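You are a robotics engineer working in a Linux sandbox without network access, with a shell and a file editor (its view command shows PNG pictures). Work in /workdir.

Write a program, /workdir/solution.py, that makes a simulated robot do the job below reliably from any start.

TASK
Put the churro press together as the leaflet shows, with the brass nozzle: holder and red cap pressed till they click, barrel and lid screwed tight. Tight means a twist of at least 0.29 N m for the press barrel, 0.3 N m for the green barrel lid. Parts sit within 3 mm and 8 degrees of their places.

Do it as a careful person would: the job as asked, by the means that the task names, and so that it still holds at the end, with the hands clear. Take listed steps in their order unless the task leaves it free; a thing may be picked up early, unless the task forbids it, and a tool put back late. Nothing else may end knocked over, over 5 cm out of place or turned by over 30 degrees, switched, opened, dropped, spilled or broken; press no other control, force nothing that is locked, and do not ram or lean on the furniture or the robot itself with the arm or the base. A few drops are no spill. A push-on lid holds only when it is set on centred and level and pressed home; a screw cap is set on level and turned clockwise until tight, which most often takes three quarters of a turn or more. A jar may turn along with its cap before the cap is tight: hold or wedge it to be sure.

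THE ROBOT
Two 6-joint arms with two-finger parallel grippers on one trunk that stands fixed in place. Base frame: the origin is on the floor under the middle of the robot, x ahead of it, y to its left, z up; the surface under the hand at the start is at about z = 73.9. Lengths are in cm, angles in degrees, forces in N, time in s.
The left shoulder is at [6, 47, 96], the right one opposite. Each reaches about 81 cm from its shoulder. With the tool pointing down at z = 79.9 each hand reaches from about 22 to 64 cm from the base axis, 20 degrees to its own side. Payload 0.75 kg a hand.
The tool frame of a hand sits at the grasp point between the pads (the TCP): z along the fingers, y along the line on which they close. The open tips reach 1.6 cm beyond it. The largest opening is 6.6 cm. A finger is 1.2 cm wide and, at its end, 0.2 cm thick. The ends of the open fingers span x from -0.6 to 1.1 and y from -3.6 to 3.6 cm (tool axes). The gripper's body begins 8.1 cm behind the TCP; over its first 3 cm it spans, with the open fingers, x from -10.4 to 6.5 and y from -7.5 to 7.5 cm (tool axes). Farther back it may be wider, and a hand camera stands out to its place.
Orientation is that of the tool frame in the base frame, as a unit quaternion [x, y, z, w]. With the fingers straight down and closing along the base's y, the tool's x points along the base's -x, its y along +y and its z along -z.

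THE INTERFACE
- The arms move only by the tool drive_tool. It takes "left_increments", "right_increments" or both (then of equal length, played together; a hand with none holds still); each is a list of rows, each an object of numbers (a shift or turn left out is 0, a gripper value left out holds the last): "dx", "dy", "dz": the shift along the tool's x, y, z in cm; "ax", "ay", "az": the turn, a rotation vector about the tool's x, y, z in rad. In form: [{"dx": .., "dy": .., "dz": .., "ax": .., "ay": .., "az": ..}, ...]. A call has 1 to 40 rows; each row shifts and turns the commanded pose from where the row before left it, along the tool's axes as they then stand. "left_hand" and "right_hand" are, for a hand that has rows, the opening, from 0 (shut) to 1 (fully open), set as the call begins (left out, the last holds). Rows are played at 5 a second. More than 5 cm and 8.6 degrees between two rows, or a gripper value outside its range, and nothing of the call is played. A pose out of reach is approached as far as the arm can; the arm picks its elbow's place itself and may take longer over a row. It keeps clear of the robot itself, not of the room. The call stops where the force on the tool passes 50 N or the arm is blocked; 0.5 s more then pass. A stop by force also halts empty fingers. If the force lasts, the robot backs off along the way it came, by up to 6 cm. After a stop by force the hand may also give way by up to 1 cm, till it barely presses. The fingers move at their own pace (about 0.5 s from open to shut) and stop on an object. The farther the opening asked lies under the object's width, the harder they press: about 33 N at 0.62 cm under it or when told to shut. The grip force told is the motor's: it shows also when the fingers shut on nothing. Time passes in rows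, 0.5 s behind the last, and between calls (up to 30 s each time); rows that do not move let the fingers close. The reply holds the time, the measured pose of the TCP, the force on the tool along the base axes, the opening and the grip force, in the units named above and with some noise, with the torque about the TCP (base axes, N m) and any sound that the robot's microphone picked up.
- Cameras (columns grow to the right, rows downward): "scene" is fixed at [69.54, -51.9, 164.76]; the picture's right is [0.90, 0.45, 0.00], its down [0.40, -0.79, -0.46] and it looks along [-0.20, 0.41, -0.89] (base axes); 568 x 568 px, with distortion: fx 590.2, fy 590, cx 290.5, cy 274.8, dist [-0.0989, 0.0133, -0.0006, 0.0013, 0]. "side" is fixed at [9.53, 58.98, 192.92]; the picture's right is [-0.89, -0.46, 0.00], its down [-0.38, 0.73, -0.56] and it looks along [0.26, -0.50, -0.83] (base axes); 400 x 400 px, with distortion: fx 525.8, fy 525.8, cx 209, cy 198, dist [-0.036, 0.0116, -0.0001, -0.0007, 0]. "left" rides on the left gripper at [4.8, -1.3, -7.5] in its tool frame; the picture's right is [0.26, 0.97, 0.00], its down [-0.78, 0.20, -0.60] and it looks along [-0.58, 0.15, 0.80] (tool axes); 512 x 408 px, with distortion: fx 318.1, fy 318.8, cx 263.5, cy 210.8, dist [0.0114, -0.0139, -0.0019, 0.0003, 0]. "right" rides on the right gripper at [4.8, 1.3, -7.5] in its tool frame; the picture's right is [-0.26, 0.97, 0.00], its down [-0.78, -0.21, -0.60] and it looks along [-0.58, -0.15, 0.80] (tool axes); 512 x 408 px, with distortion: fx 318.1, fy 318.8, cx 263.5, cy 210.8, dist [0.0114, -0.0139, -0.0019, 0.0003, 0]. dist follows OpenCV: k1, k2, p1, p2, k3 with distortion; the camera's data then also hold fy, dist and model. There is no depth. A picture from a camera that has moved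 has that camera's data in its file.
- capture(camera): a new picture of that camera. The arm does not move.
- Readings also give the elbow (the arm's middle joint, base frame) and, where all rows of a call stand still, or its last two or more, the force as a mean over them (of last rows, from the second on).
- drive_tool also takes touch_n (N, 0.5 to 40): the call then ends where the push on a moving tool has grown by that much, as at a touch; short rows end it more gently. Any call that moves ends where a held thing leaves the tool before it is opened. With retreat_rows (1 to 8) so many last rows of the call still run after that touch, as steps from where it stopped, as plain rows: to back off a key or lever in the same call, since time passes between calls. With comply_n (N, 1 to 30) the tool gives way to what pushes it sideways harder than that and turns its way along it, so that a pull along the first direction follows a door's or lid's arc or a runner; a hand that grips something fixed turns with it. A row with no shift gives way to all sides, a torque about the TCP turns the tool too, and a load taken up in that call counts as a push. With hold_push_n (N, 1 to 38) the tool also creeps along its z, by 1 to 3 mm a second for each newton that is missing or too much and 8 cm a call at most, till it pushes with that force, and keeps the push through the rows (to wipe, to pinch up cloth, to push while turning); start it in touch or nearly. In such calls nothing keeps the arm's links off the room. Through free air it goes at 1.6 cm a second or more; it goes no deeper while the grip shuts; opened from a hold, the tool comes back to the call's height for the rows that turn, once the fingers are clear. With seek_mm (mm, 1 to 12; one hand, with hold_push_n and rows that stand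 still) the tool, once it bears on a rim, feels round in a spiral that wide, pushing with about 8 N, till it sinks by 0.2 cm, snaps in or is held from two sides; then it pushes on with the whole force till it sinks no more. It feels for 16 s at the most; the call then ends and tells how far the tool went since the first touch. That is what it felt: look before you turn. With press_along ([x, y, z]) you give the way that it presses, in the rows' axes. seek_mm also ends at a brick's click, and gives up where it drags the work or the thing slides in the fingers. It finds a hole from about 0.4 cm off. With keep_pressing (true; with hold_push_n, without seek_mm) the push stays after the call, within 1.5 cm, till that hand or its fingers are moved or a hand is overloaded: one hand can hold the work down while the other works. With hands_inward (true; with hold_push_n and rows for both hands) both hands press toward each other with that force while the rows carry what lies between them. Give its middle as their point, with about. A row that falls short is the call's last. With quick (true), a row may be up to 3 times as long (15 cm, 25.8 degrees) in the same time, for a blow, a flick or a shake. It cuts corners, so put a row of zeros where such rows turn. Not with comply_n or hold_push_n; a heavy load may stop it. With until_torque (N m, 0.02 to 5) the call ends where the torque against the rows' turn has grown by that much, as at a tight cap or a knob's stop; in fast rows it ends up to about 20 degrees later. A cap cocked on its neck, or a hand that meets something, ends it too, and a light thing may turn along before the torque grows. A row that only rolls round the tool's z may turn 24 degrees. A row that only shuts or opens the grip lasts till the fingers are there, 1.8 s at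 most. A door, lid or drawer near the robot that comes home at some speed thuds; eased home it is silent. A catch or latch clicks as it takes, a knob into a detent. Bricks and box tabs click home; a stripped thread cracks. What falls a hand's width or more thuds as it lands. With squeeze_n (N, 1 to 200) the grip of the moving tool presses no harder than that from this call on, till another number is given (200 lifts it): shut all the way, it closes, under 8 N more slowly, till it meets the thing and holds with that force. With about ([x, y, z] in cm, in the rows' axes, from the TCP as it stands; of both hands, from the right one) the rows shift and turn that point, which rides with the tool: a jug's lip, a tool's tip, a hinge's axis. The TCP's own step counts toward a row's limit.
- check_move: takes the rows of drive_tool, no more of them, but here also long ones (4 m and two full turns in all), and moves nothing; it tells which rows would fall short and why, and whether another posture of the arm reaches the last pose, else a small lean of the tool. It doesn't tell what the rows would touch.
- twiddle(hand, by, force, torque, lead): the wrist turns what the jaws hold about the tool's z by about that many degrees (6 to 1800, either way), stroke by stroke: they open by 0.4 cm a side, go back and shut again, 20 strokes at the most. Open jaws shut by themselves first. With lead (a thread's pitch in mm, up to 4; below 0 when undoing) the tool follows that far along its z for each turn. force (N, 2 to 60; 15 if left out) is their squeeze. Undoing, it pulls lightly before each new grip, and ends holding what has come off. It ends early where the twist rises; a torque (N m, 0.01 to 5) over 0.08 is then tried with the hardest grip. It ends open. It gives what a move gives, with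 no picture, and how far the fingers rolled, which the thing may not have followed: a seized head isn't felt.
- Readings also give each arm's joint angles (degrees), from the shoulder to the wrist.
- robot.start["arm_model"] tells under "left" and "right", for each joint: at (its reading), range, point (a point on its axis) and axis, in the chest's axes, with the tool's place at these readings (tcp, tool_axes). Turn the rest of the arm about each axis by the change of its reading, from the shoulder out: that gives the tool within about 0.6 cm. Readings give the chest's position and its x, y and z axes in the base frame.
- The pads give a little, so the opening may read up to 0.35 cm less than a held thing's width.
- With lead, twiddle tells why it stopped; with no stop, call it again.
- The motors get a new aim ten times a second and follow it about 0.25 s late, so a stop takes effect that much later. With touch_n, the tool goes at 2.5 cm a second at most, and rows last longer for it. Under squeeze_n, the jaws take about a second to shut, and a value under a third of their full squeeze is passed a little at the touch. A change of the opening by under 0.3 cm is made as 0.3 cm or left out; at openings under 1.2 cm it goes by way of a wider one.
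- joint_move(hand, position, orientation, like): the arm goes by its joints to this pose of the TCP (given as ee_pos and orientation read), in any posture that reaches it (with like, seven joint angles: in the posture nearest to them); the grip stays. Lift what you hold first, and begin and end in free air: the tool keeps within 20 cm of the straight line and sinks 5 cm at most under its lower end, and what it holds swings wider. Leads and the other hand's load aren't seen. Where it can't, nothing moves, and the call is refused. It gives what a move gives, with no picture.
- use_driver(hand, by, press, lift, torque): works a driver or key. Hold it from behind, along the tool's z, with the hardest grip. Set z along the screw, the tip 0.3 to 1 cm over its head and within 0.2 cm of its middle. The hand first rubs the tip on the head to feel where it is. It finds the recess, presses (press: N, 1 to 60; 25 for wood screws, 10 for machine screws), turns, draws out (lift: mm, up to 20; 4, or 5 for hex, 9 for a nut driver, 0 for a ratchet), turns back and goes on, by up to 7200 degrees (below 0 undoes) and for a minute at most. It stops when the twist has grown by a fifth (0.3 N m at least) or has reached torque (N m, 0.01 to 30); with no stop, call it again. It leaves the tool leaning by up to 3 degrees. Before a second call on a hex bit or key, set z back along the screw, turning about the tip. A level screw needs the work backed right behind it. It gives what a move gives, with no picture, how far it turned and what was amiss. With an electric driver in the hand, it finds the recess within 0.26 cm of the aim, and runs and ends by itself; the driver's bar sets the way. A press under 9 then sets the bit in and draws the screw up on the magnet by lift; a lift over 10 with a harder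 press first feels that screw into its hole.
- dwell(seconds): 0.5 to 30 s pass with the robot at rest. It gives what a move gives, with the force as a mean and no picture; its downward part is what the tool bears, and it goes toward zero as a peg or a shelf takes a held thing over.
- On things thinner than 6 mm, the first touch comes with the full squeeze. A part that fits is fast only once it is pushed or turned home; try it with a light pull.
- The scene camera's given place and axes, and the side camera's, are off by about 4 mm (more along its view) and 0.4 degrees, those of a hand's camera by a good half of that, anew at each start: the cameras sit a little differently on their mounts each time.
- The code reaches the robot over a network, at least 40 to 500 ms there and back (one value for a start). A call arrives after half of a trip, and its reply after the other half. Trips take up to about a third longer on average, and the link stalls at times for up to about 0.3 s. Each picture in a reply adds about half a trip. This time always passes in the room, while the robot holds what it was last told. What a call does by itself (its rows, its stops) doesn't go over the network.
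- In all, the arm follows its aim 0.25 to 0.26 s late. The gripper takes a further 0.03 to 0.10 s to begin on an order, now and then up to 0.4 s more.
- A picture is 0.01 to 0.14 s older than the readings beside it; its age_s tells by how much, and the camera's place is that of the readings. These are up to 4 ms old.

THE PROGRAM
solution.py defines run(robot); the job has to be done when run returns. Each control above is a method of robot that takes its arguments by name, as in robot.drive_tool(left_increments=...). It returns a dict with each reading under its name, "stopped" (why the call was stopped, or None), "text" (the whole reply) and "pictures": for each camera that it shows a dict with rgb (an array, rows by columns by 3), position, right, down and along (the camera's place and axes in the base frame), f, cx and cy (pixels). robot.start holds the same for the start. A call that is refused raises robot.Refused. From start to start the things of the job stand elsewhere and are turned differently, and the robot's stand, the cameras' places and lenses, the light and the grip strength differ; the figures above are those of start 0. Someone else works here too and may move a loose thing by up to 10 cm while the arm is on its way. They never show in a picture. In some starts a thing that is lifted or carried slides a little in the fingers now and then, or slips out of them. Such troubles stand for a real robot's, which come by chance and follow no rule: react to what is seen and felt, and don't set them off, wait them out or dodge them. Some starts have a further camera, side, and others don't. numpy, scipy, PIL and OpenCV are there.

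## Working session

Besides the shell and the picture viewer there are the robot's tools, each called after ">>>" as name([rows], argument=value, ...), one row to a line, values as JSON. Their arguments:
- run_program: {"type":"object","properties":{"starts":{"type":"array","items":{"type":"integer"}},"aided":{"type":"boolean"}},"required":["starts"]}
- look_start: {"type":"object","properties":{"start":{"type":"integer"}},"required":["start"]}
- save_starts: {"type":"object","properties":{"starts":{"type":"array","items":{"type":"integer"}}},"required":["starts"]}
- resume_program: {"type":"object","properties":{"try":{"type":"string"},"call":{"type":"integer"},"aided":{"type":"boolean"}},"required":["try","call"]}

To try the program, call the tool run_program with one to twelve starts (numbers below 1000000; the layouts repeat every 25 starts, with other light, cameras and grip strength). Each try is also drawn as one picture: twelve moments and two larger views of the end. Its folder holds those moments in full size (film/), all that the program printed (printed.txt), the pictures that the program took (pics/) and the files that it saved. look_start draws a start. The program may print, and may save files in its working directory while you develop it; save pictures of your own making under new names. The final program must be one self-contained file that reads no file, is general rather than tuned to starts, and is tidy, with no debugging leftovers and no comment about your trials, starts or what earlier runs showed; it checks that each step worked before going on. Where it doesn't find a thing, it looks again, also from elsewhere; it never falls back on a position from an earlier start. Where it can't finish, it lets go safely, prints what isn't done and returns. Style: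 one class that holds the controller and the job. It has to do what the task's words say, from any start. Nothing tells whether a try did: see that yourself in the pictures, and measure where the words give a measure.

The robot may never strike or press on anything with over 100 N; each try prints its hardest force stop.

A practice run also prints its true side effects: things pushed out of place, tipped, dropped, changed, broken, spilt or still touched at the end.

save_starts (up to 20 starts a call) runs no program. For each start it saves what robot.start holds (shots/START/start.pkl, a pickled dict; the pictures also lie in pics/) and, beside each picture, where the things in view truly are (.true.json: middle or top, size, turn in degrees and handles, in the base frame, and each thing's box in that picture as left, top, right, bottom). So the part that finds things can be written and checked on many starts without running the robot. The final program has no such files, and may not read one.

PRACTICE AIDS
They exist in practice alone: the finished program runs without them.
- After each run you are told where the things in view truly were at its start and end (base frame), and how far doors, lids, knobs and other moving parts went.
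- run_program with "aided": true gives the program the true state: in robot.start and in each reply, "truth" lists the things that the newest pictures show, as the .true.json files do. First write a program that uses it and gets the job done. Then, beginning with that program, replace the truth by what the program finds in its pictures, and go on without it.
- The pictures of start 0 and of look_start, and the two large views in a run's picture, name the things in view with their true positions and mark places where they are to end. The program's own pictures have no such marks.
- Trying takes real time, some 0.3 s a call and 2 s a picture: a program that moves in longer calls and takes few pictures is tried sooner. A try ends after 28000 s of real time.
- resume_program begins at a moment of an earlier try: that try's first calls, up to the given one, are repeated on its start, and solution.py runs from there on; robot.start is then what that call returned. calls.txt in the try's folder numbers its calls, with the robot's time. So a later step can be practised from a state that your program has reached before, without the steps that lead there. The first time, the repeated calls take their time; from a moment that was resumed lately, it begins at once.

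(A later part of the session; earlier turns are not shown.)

View /workdir/pics/s228.png

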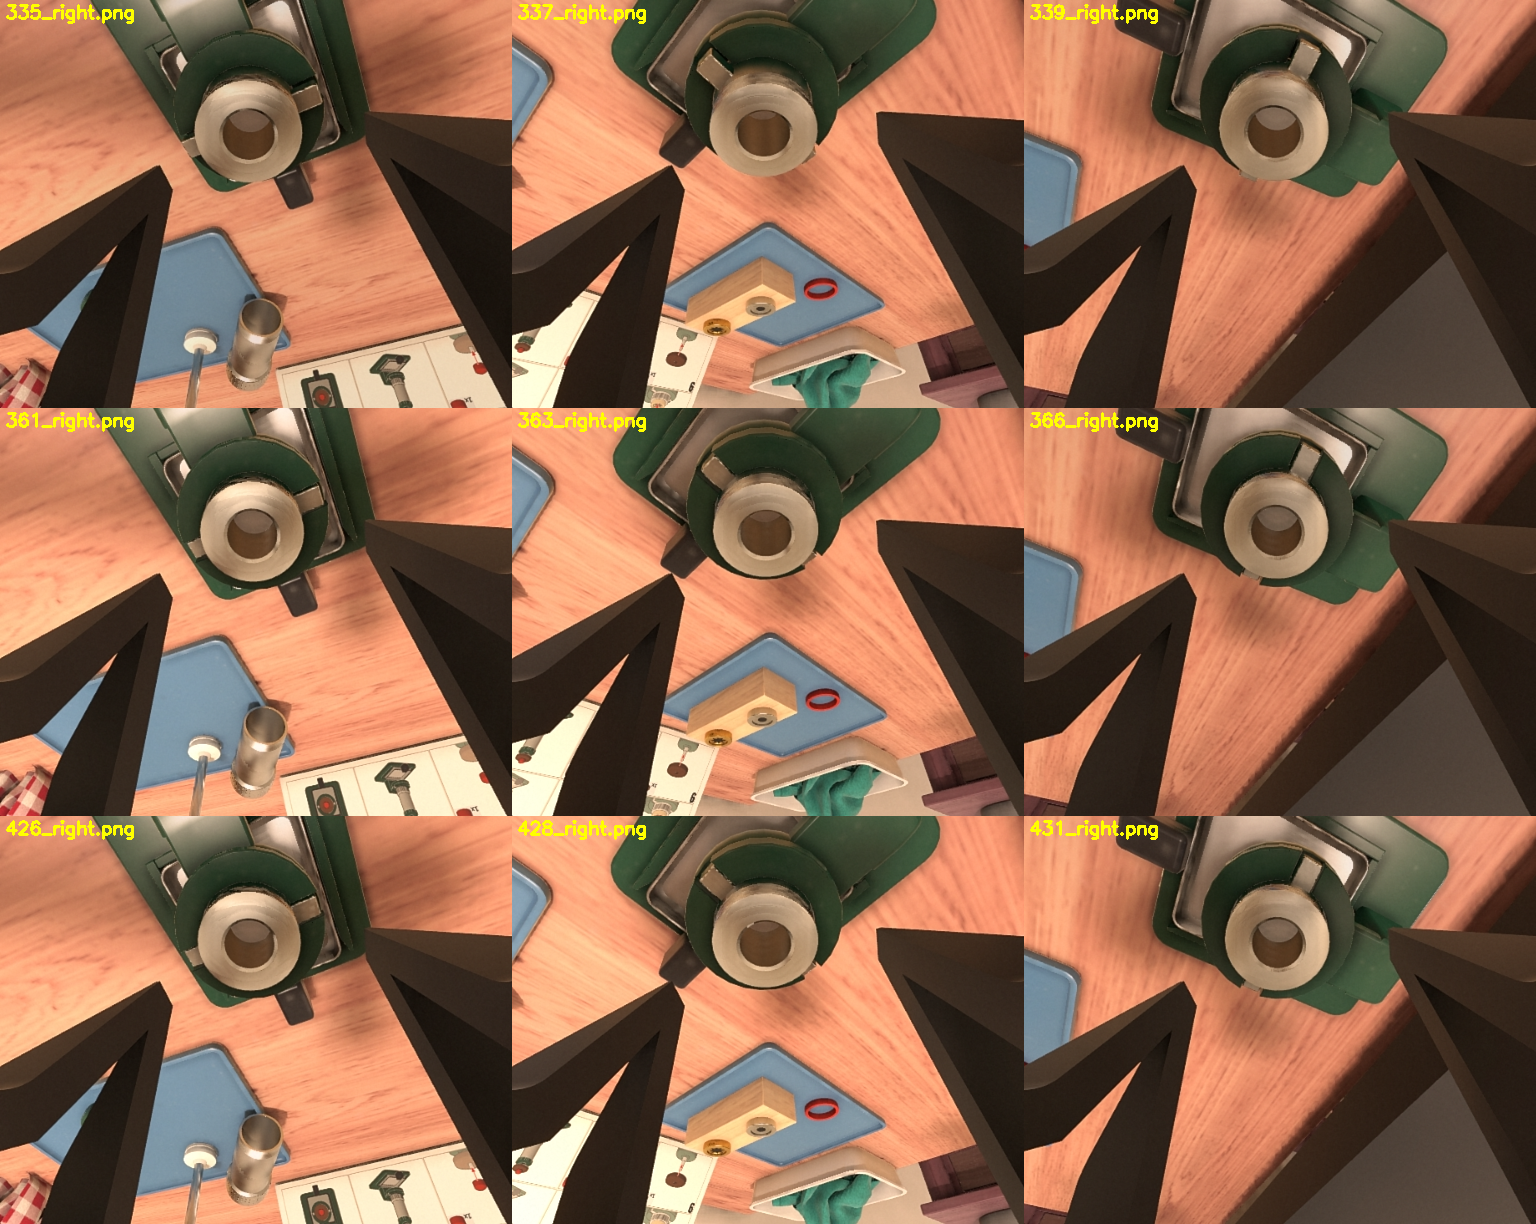

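View /workdir/pics/s235.png

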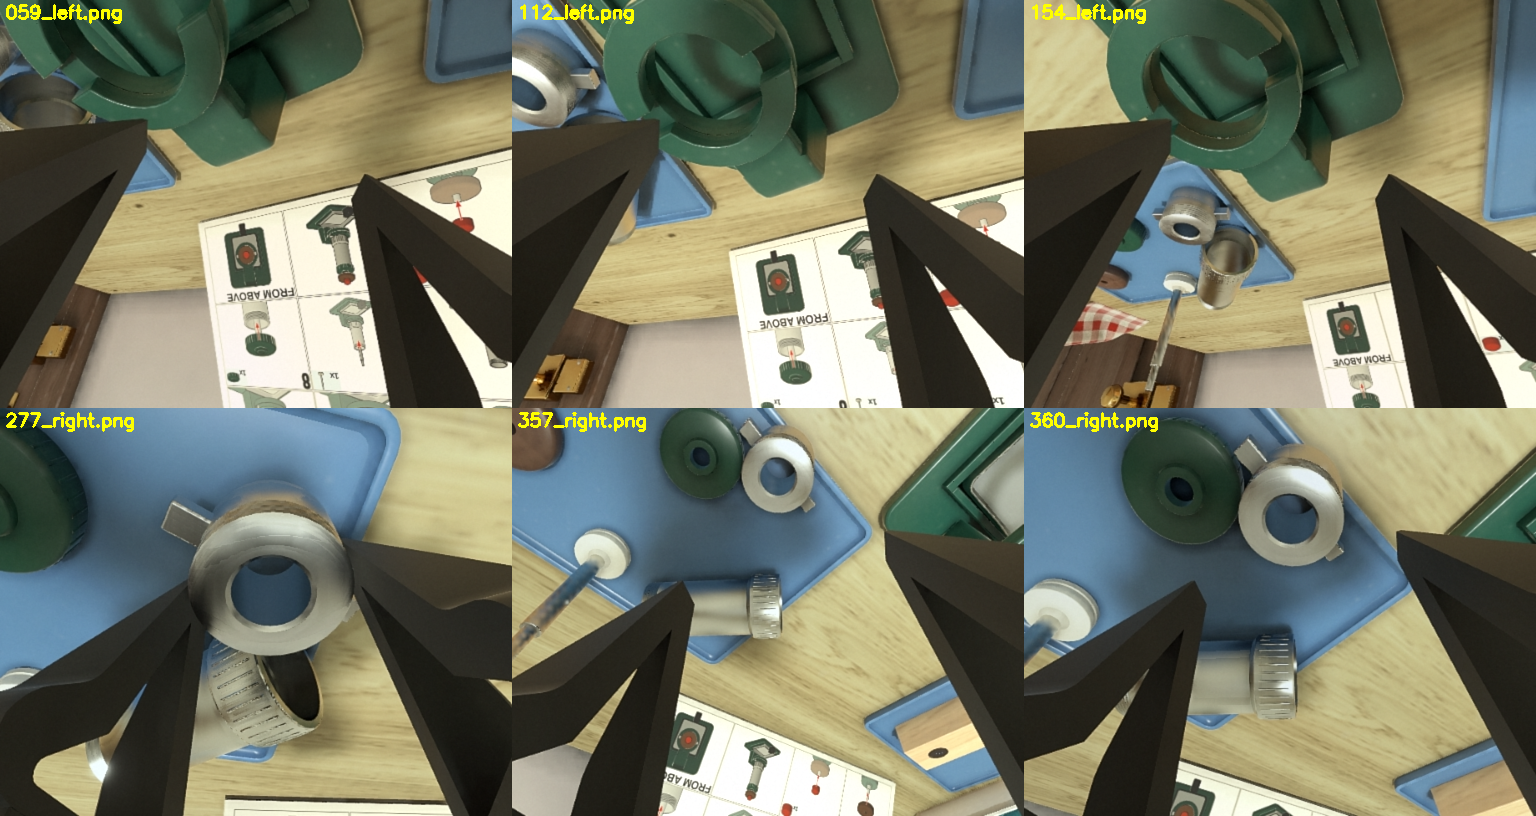

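View /workdir/pics/s223.png

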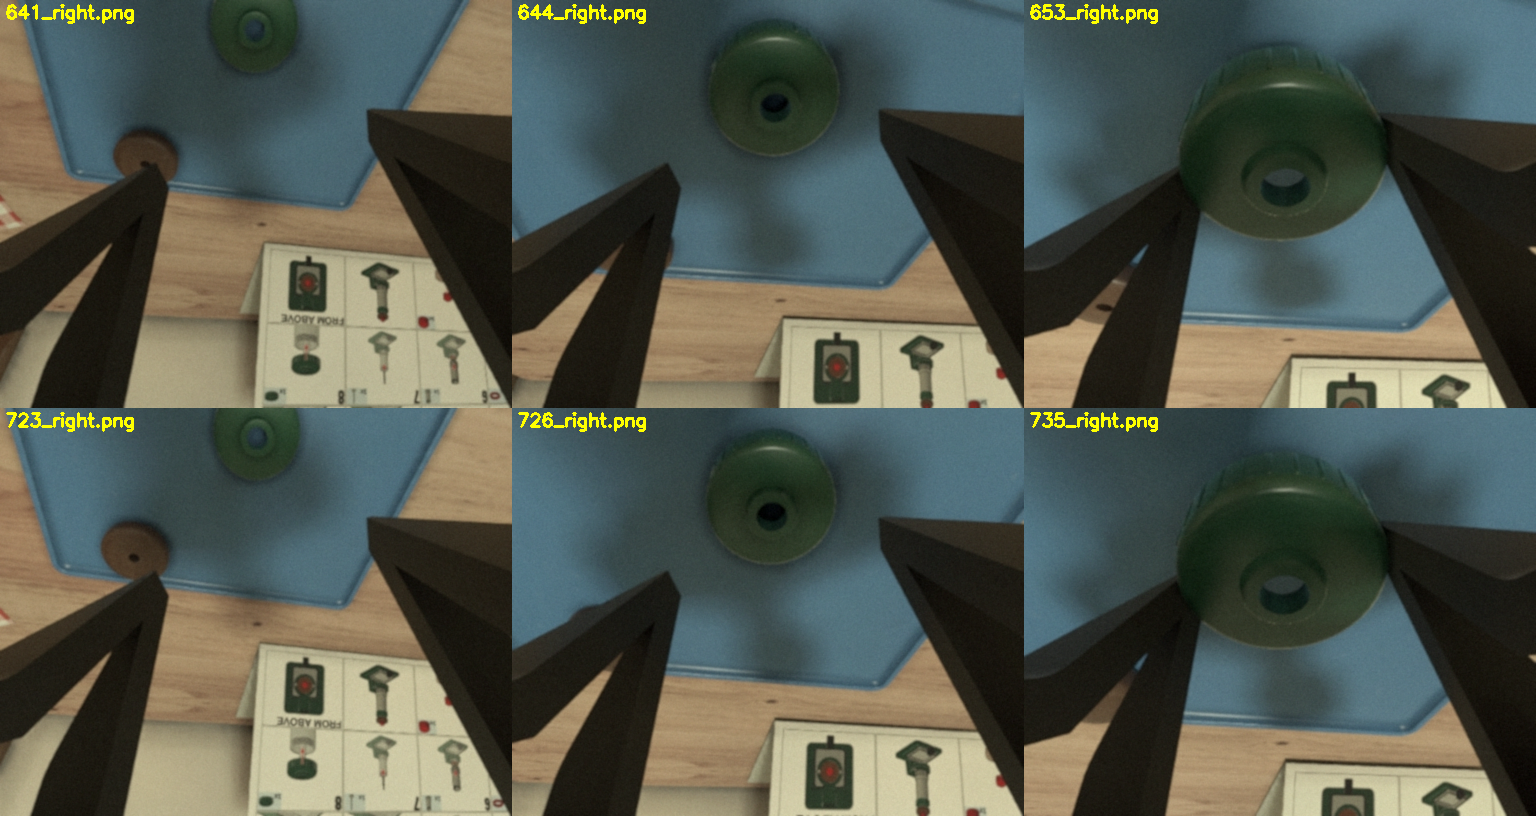

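```bash
cd /workdir && for r in runs/075_* runs/076_*; do cmp solution.py $r/solution.py && echo same $r; done; python -m py_compile solution.py && echo compiles; grep -n -E "^(class|def|import|from) " solution.py; echo ---; grep -n -i -E "truth|open\(|pickle|imwrite|\.save|# dev|self\.p\(|checkpoint|debug|todo|start [0-9]|trial|layout" solution.py; echo ---; grep -n "print(" solution.py; echo ---; grep -n "#" solution.py | head -60
python - <<'E'
import cv2, numpy as np
ims=[]
for s in (202,223,212):
    im=cv2.imread(f'/workdir/runs/076_start{s}/film.png')[600:]
    cv2.putText(im,str(s),(10,30),0,1,(0,255,255),2); ims.append(im)
cv2.imwrite('/workdir/pics/ends076.png',np.vstack(ims))
E
```

```text
same runs/075_start205
same runs/075_start211
same runs/075_start217
same runs/075_start221
same runs/075_start226
same runs/076_start202
same runs/076_start212
same runs/076_start223
same runs/076_start228
same runs/076_start235
compiles
2:import contextlib
3:import itertools
4:from collections import namedtuple
5:from types import SimpleNamespace
7:import cv2
8:import numpy as np
9:from scipy.spatial.transform import Rotation
51:def unit(v):
56:def rotation(vector):
60:def rotation_vector(matrix):
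64:def turn_onto(a, b):
70:def angle_between(a, b):
74:def wrap(angle):
78:def heading(angle):
82:def direction_waves(angle):
87:def frame(position=(0, 0, 0), axes=np.eye(3)):
93:def inverse(pose):
97:def carry(pose, points):
101:def shifted(pose, shift):
105:def backed(pose, distance):
110:def spun(pose, angle):
114:def yaw_of(pose):
118:def tool_axes(yaw, lean=0.0, toward=None):
124:class Setback(Exception):
130:def solid(profile, hidden=(), centre=(0, 0), half=(0, 0)):
174:def box(x, y, z, seen=True):
181:def distance_to(solids, points):
194:def shape(*solids, colour=None, above=-np.inf, turns=1, lying=None):
204:def few(rows, count):
209:def grid(*spans):
213:def press_parts():
260:def finger_corners(opening):
267:def hand_balls(hand, opening):
279:class ChurroPress:
1688:def run(robot):
---
---
1534:        print(f"The {name} is screwed tight with {max(peaks):.2f} N m.")
1663:                print(f"Setback with the {name}: {setback}.")
1684:            print(f"Not done: {', '.join(name for name in STEPS if name not in self.done)}; {trouble}.")
---
17:# The arm: link lengths, joint ranges, and the band of friction within which a joint doesn't follow its motor.
23:DROOP = np.array([0, 0.145, 0.1, 0.8, 0.9, 0]) * DEG  # for each N m of the arm's weight
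24:STIFFNESS = np.array([100, 250, 250, 50, 50, 50])  # N m for each radian
26:# Spread of what is calibrated for each arm: joint offsets, the camera's shift and turn on its mount,
27:# the shoulder's shift and lean, and the sag of three links for each N m.
30:TIGHT, FIRM = 0.3, 0.7  # N m: the twist that the task asks for, and the twist at which screwing ends.
33:SITE = (30.6, -2.5)  # With the stand's middle here, both hands reach the press from straight above.
35:# The leaflet's steps. A part is centred on another, so high over the table. So far above its seat it first meets the
36:# press, and so far above it it is let go. It is gripped where it has this width, with the fingertips at this level.
128:# ---------------------------------------------------------------------- shapes
292:    # ------------------------------------------------------------------ kinematics
368:    # ------------------------------------------------------------------ motion
522:    # ------------------------------------------------------------------ pictures and calibration
674:    # ------------------------------------------------------------------ fitting shapes to pictures
804:    # ------------------------------------------------------------------ finding things
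994:    # ------------------------------------------------------------------ planning
1215:    # ------------------------------------------------------------------ the job
1485:        with contextlib.suppress(Setback):  # The jolt of the click may stop the arm.
```

View /workdir/pics/ends076.png

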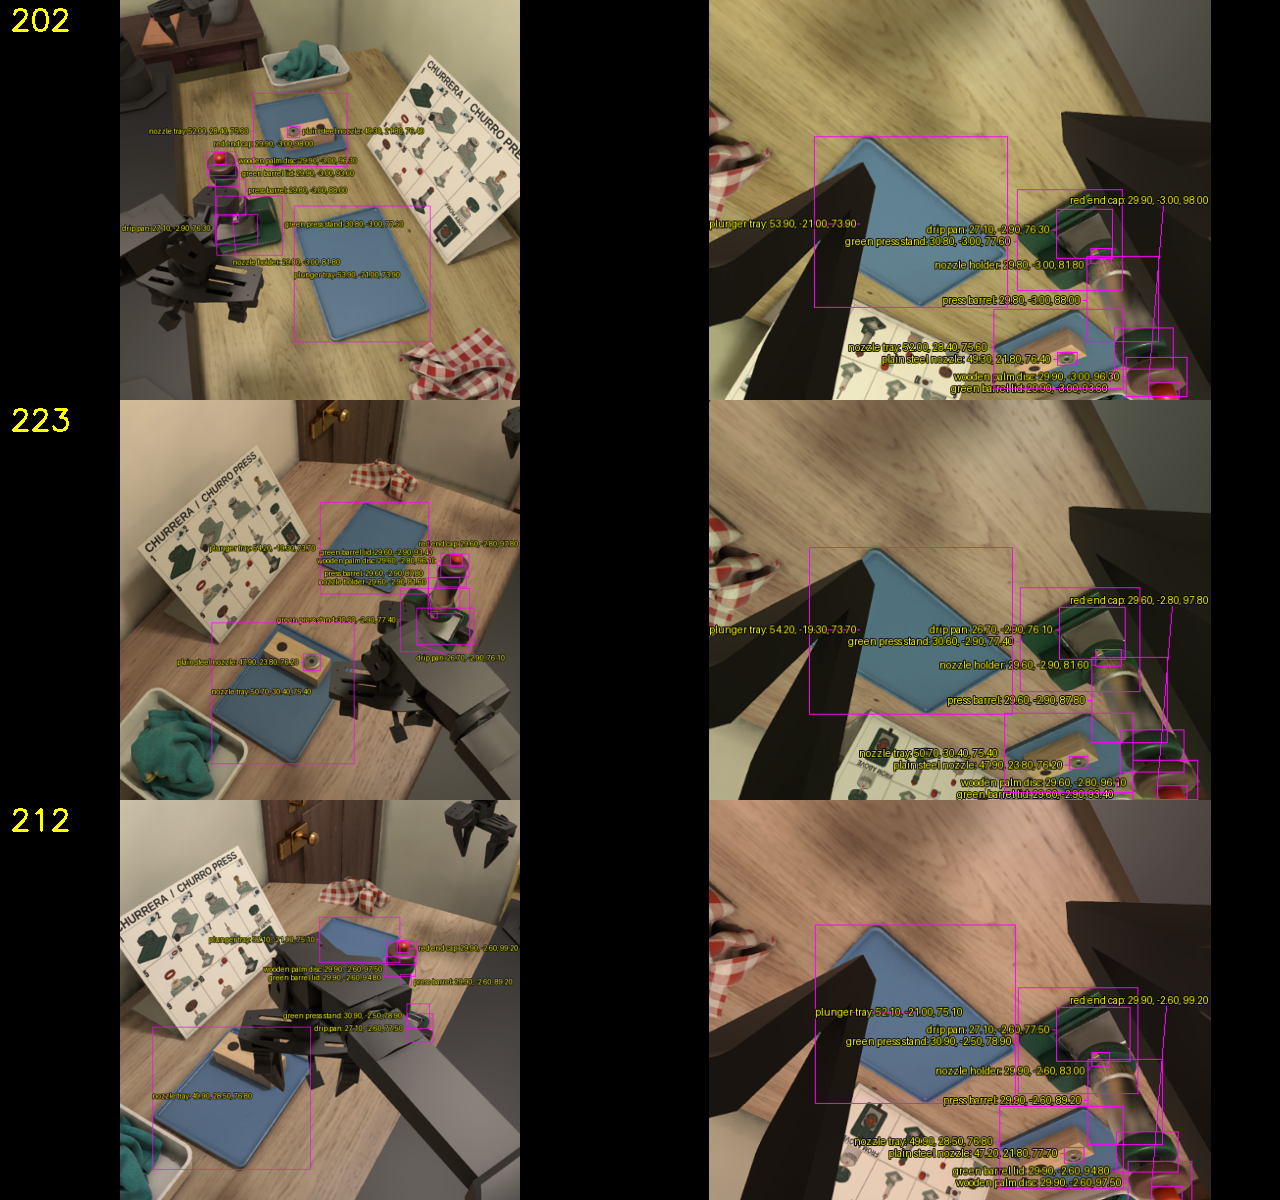

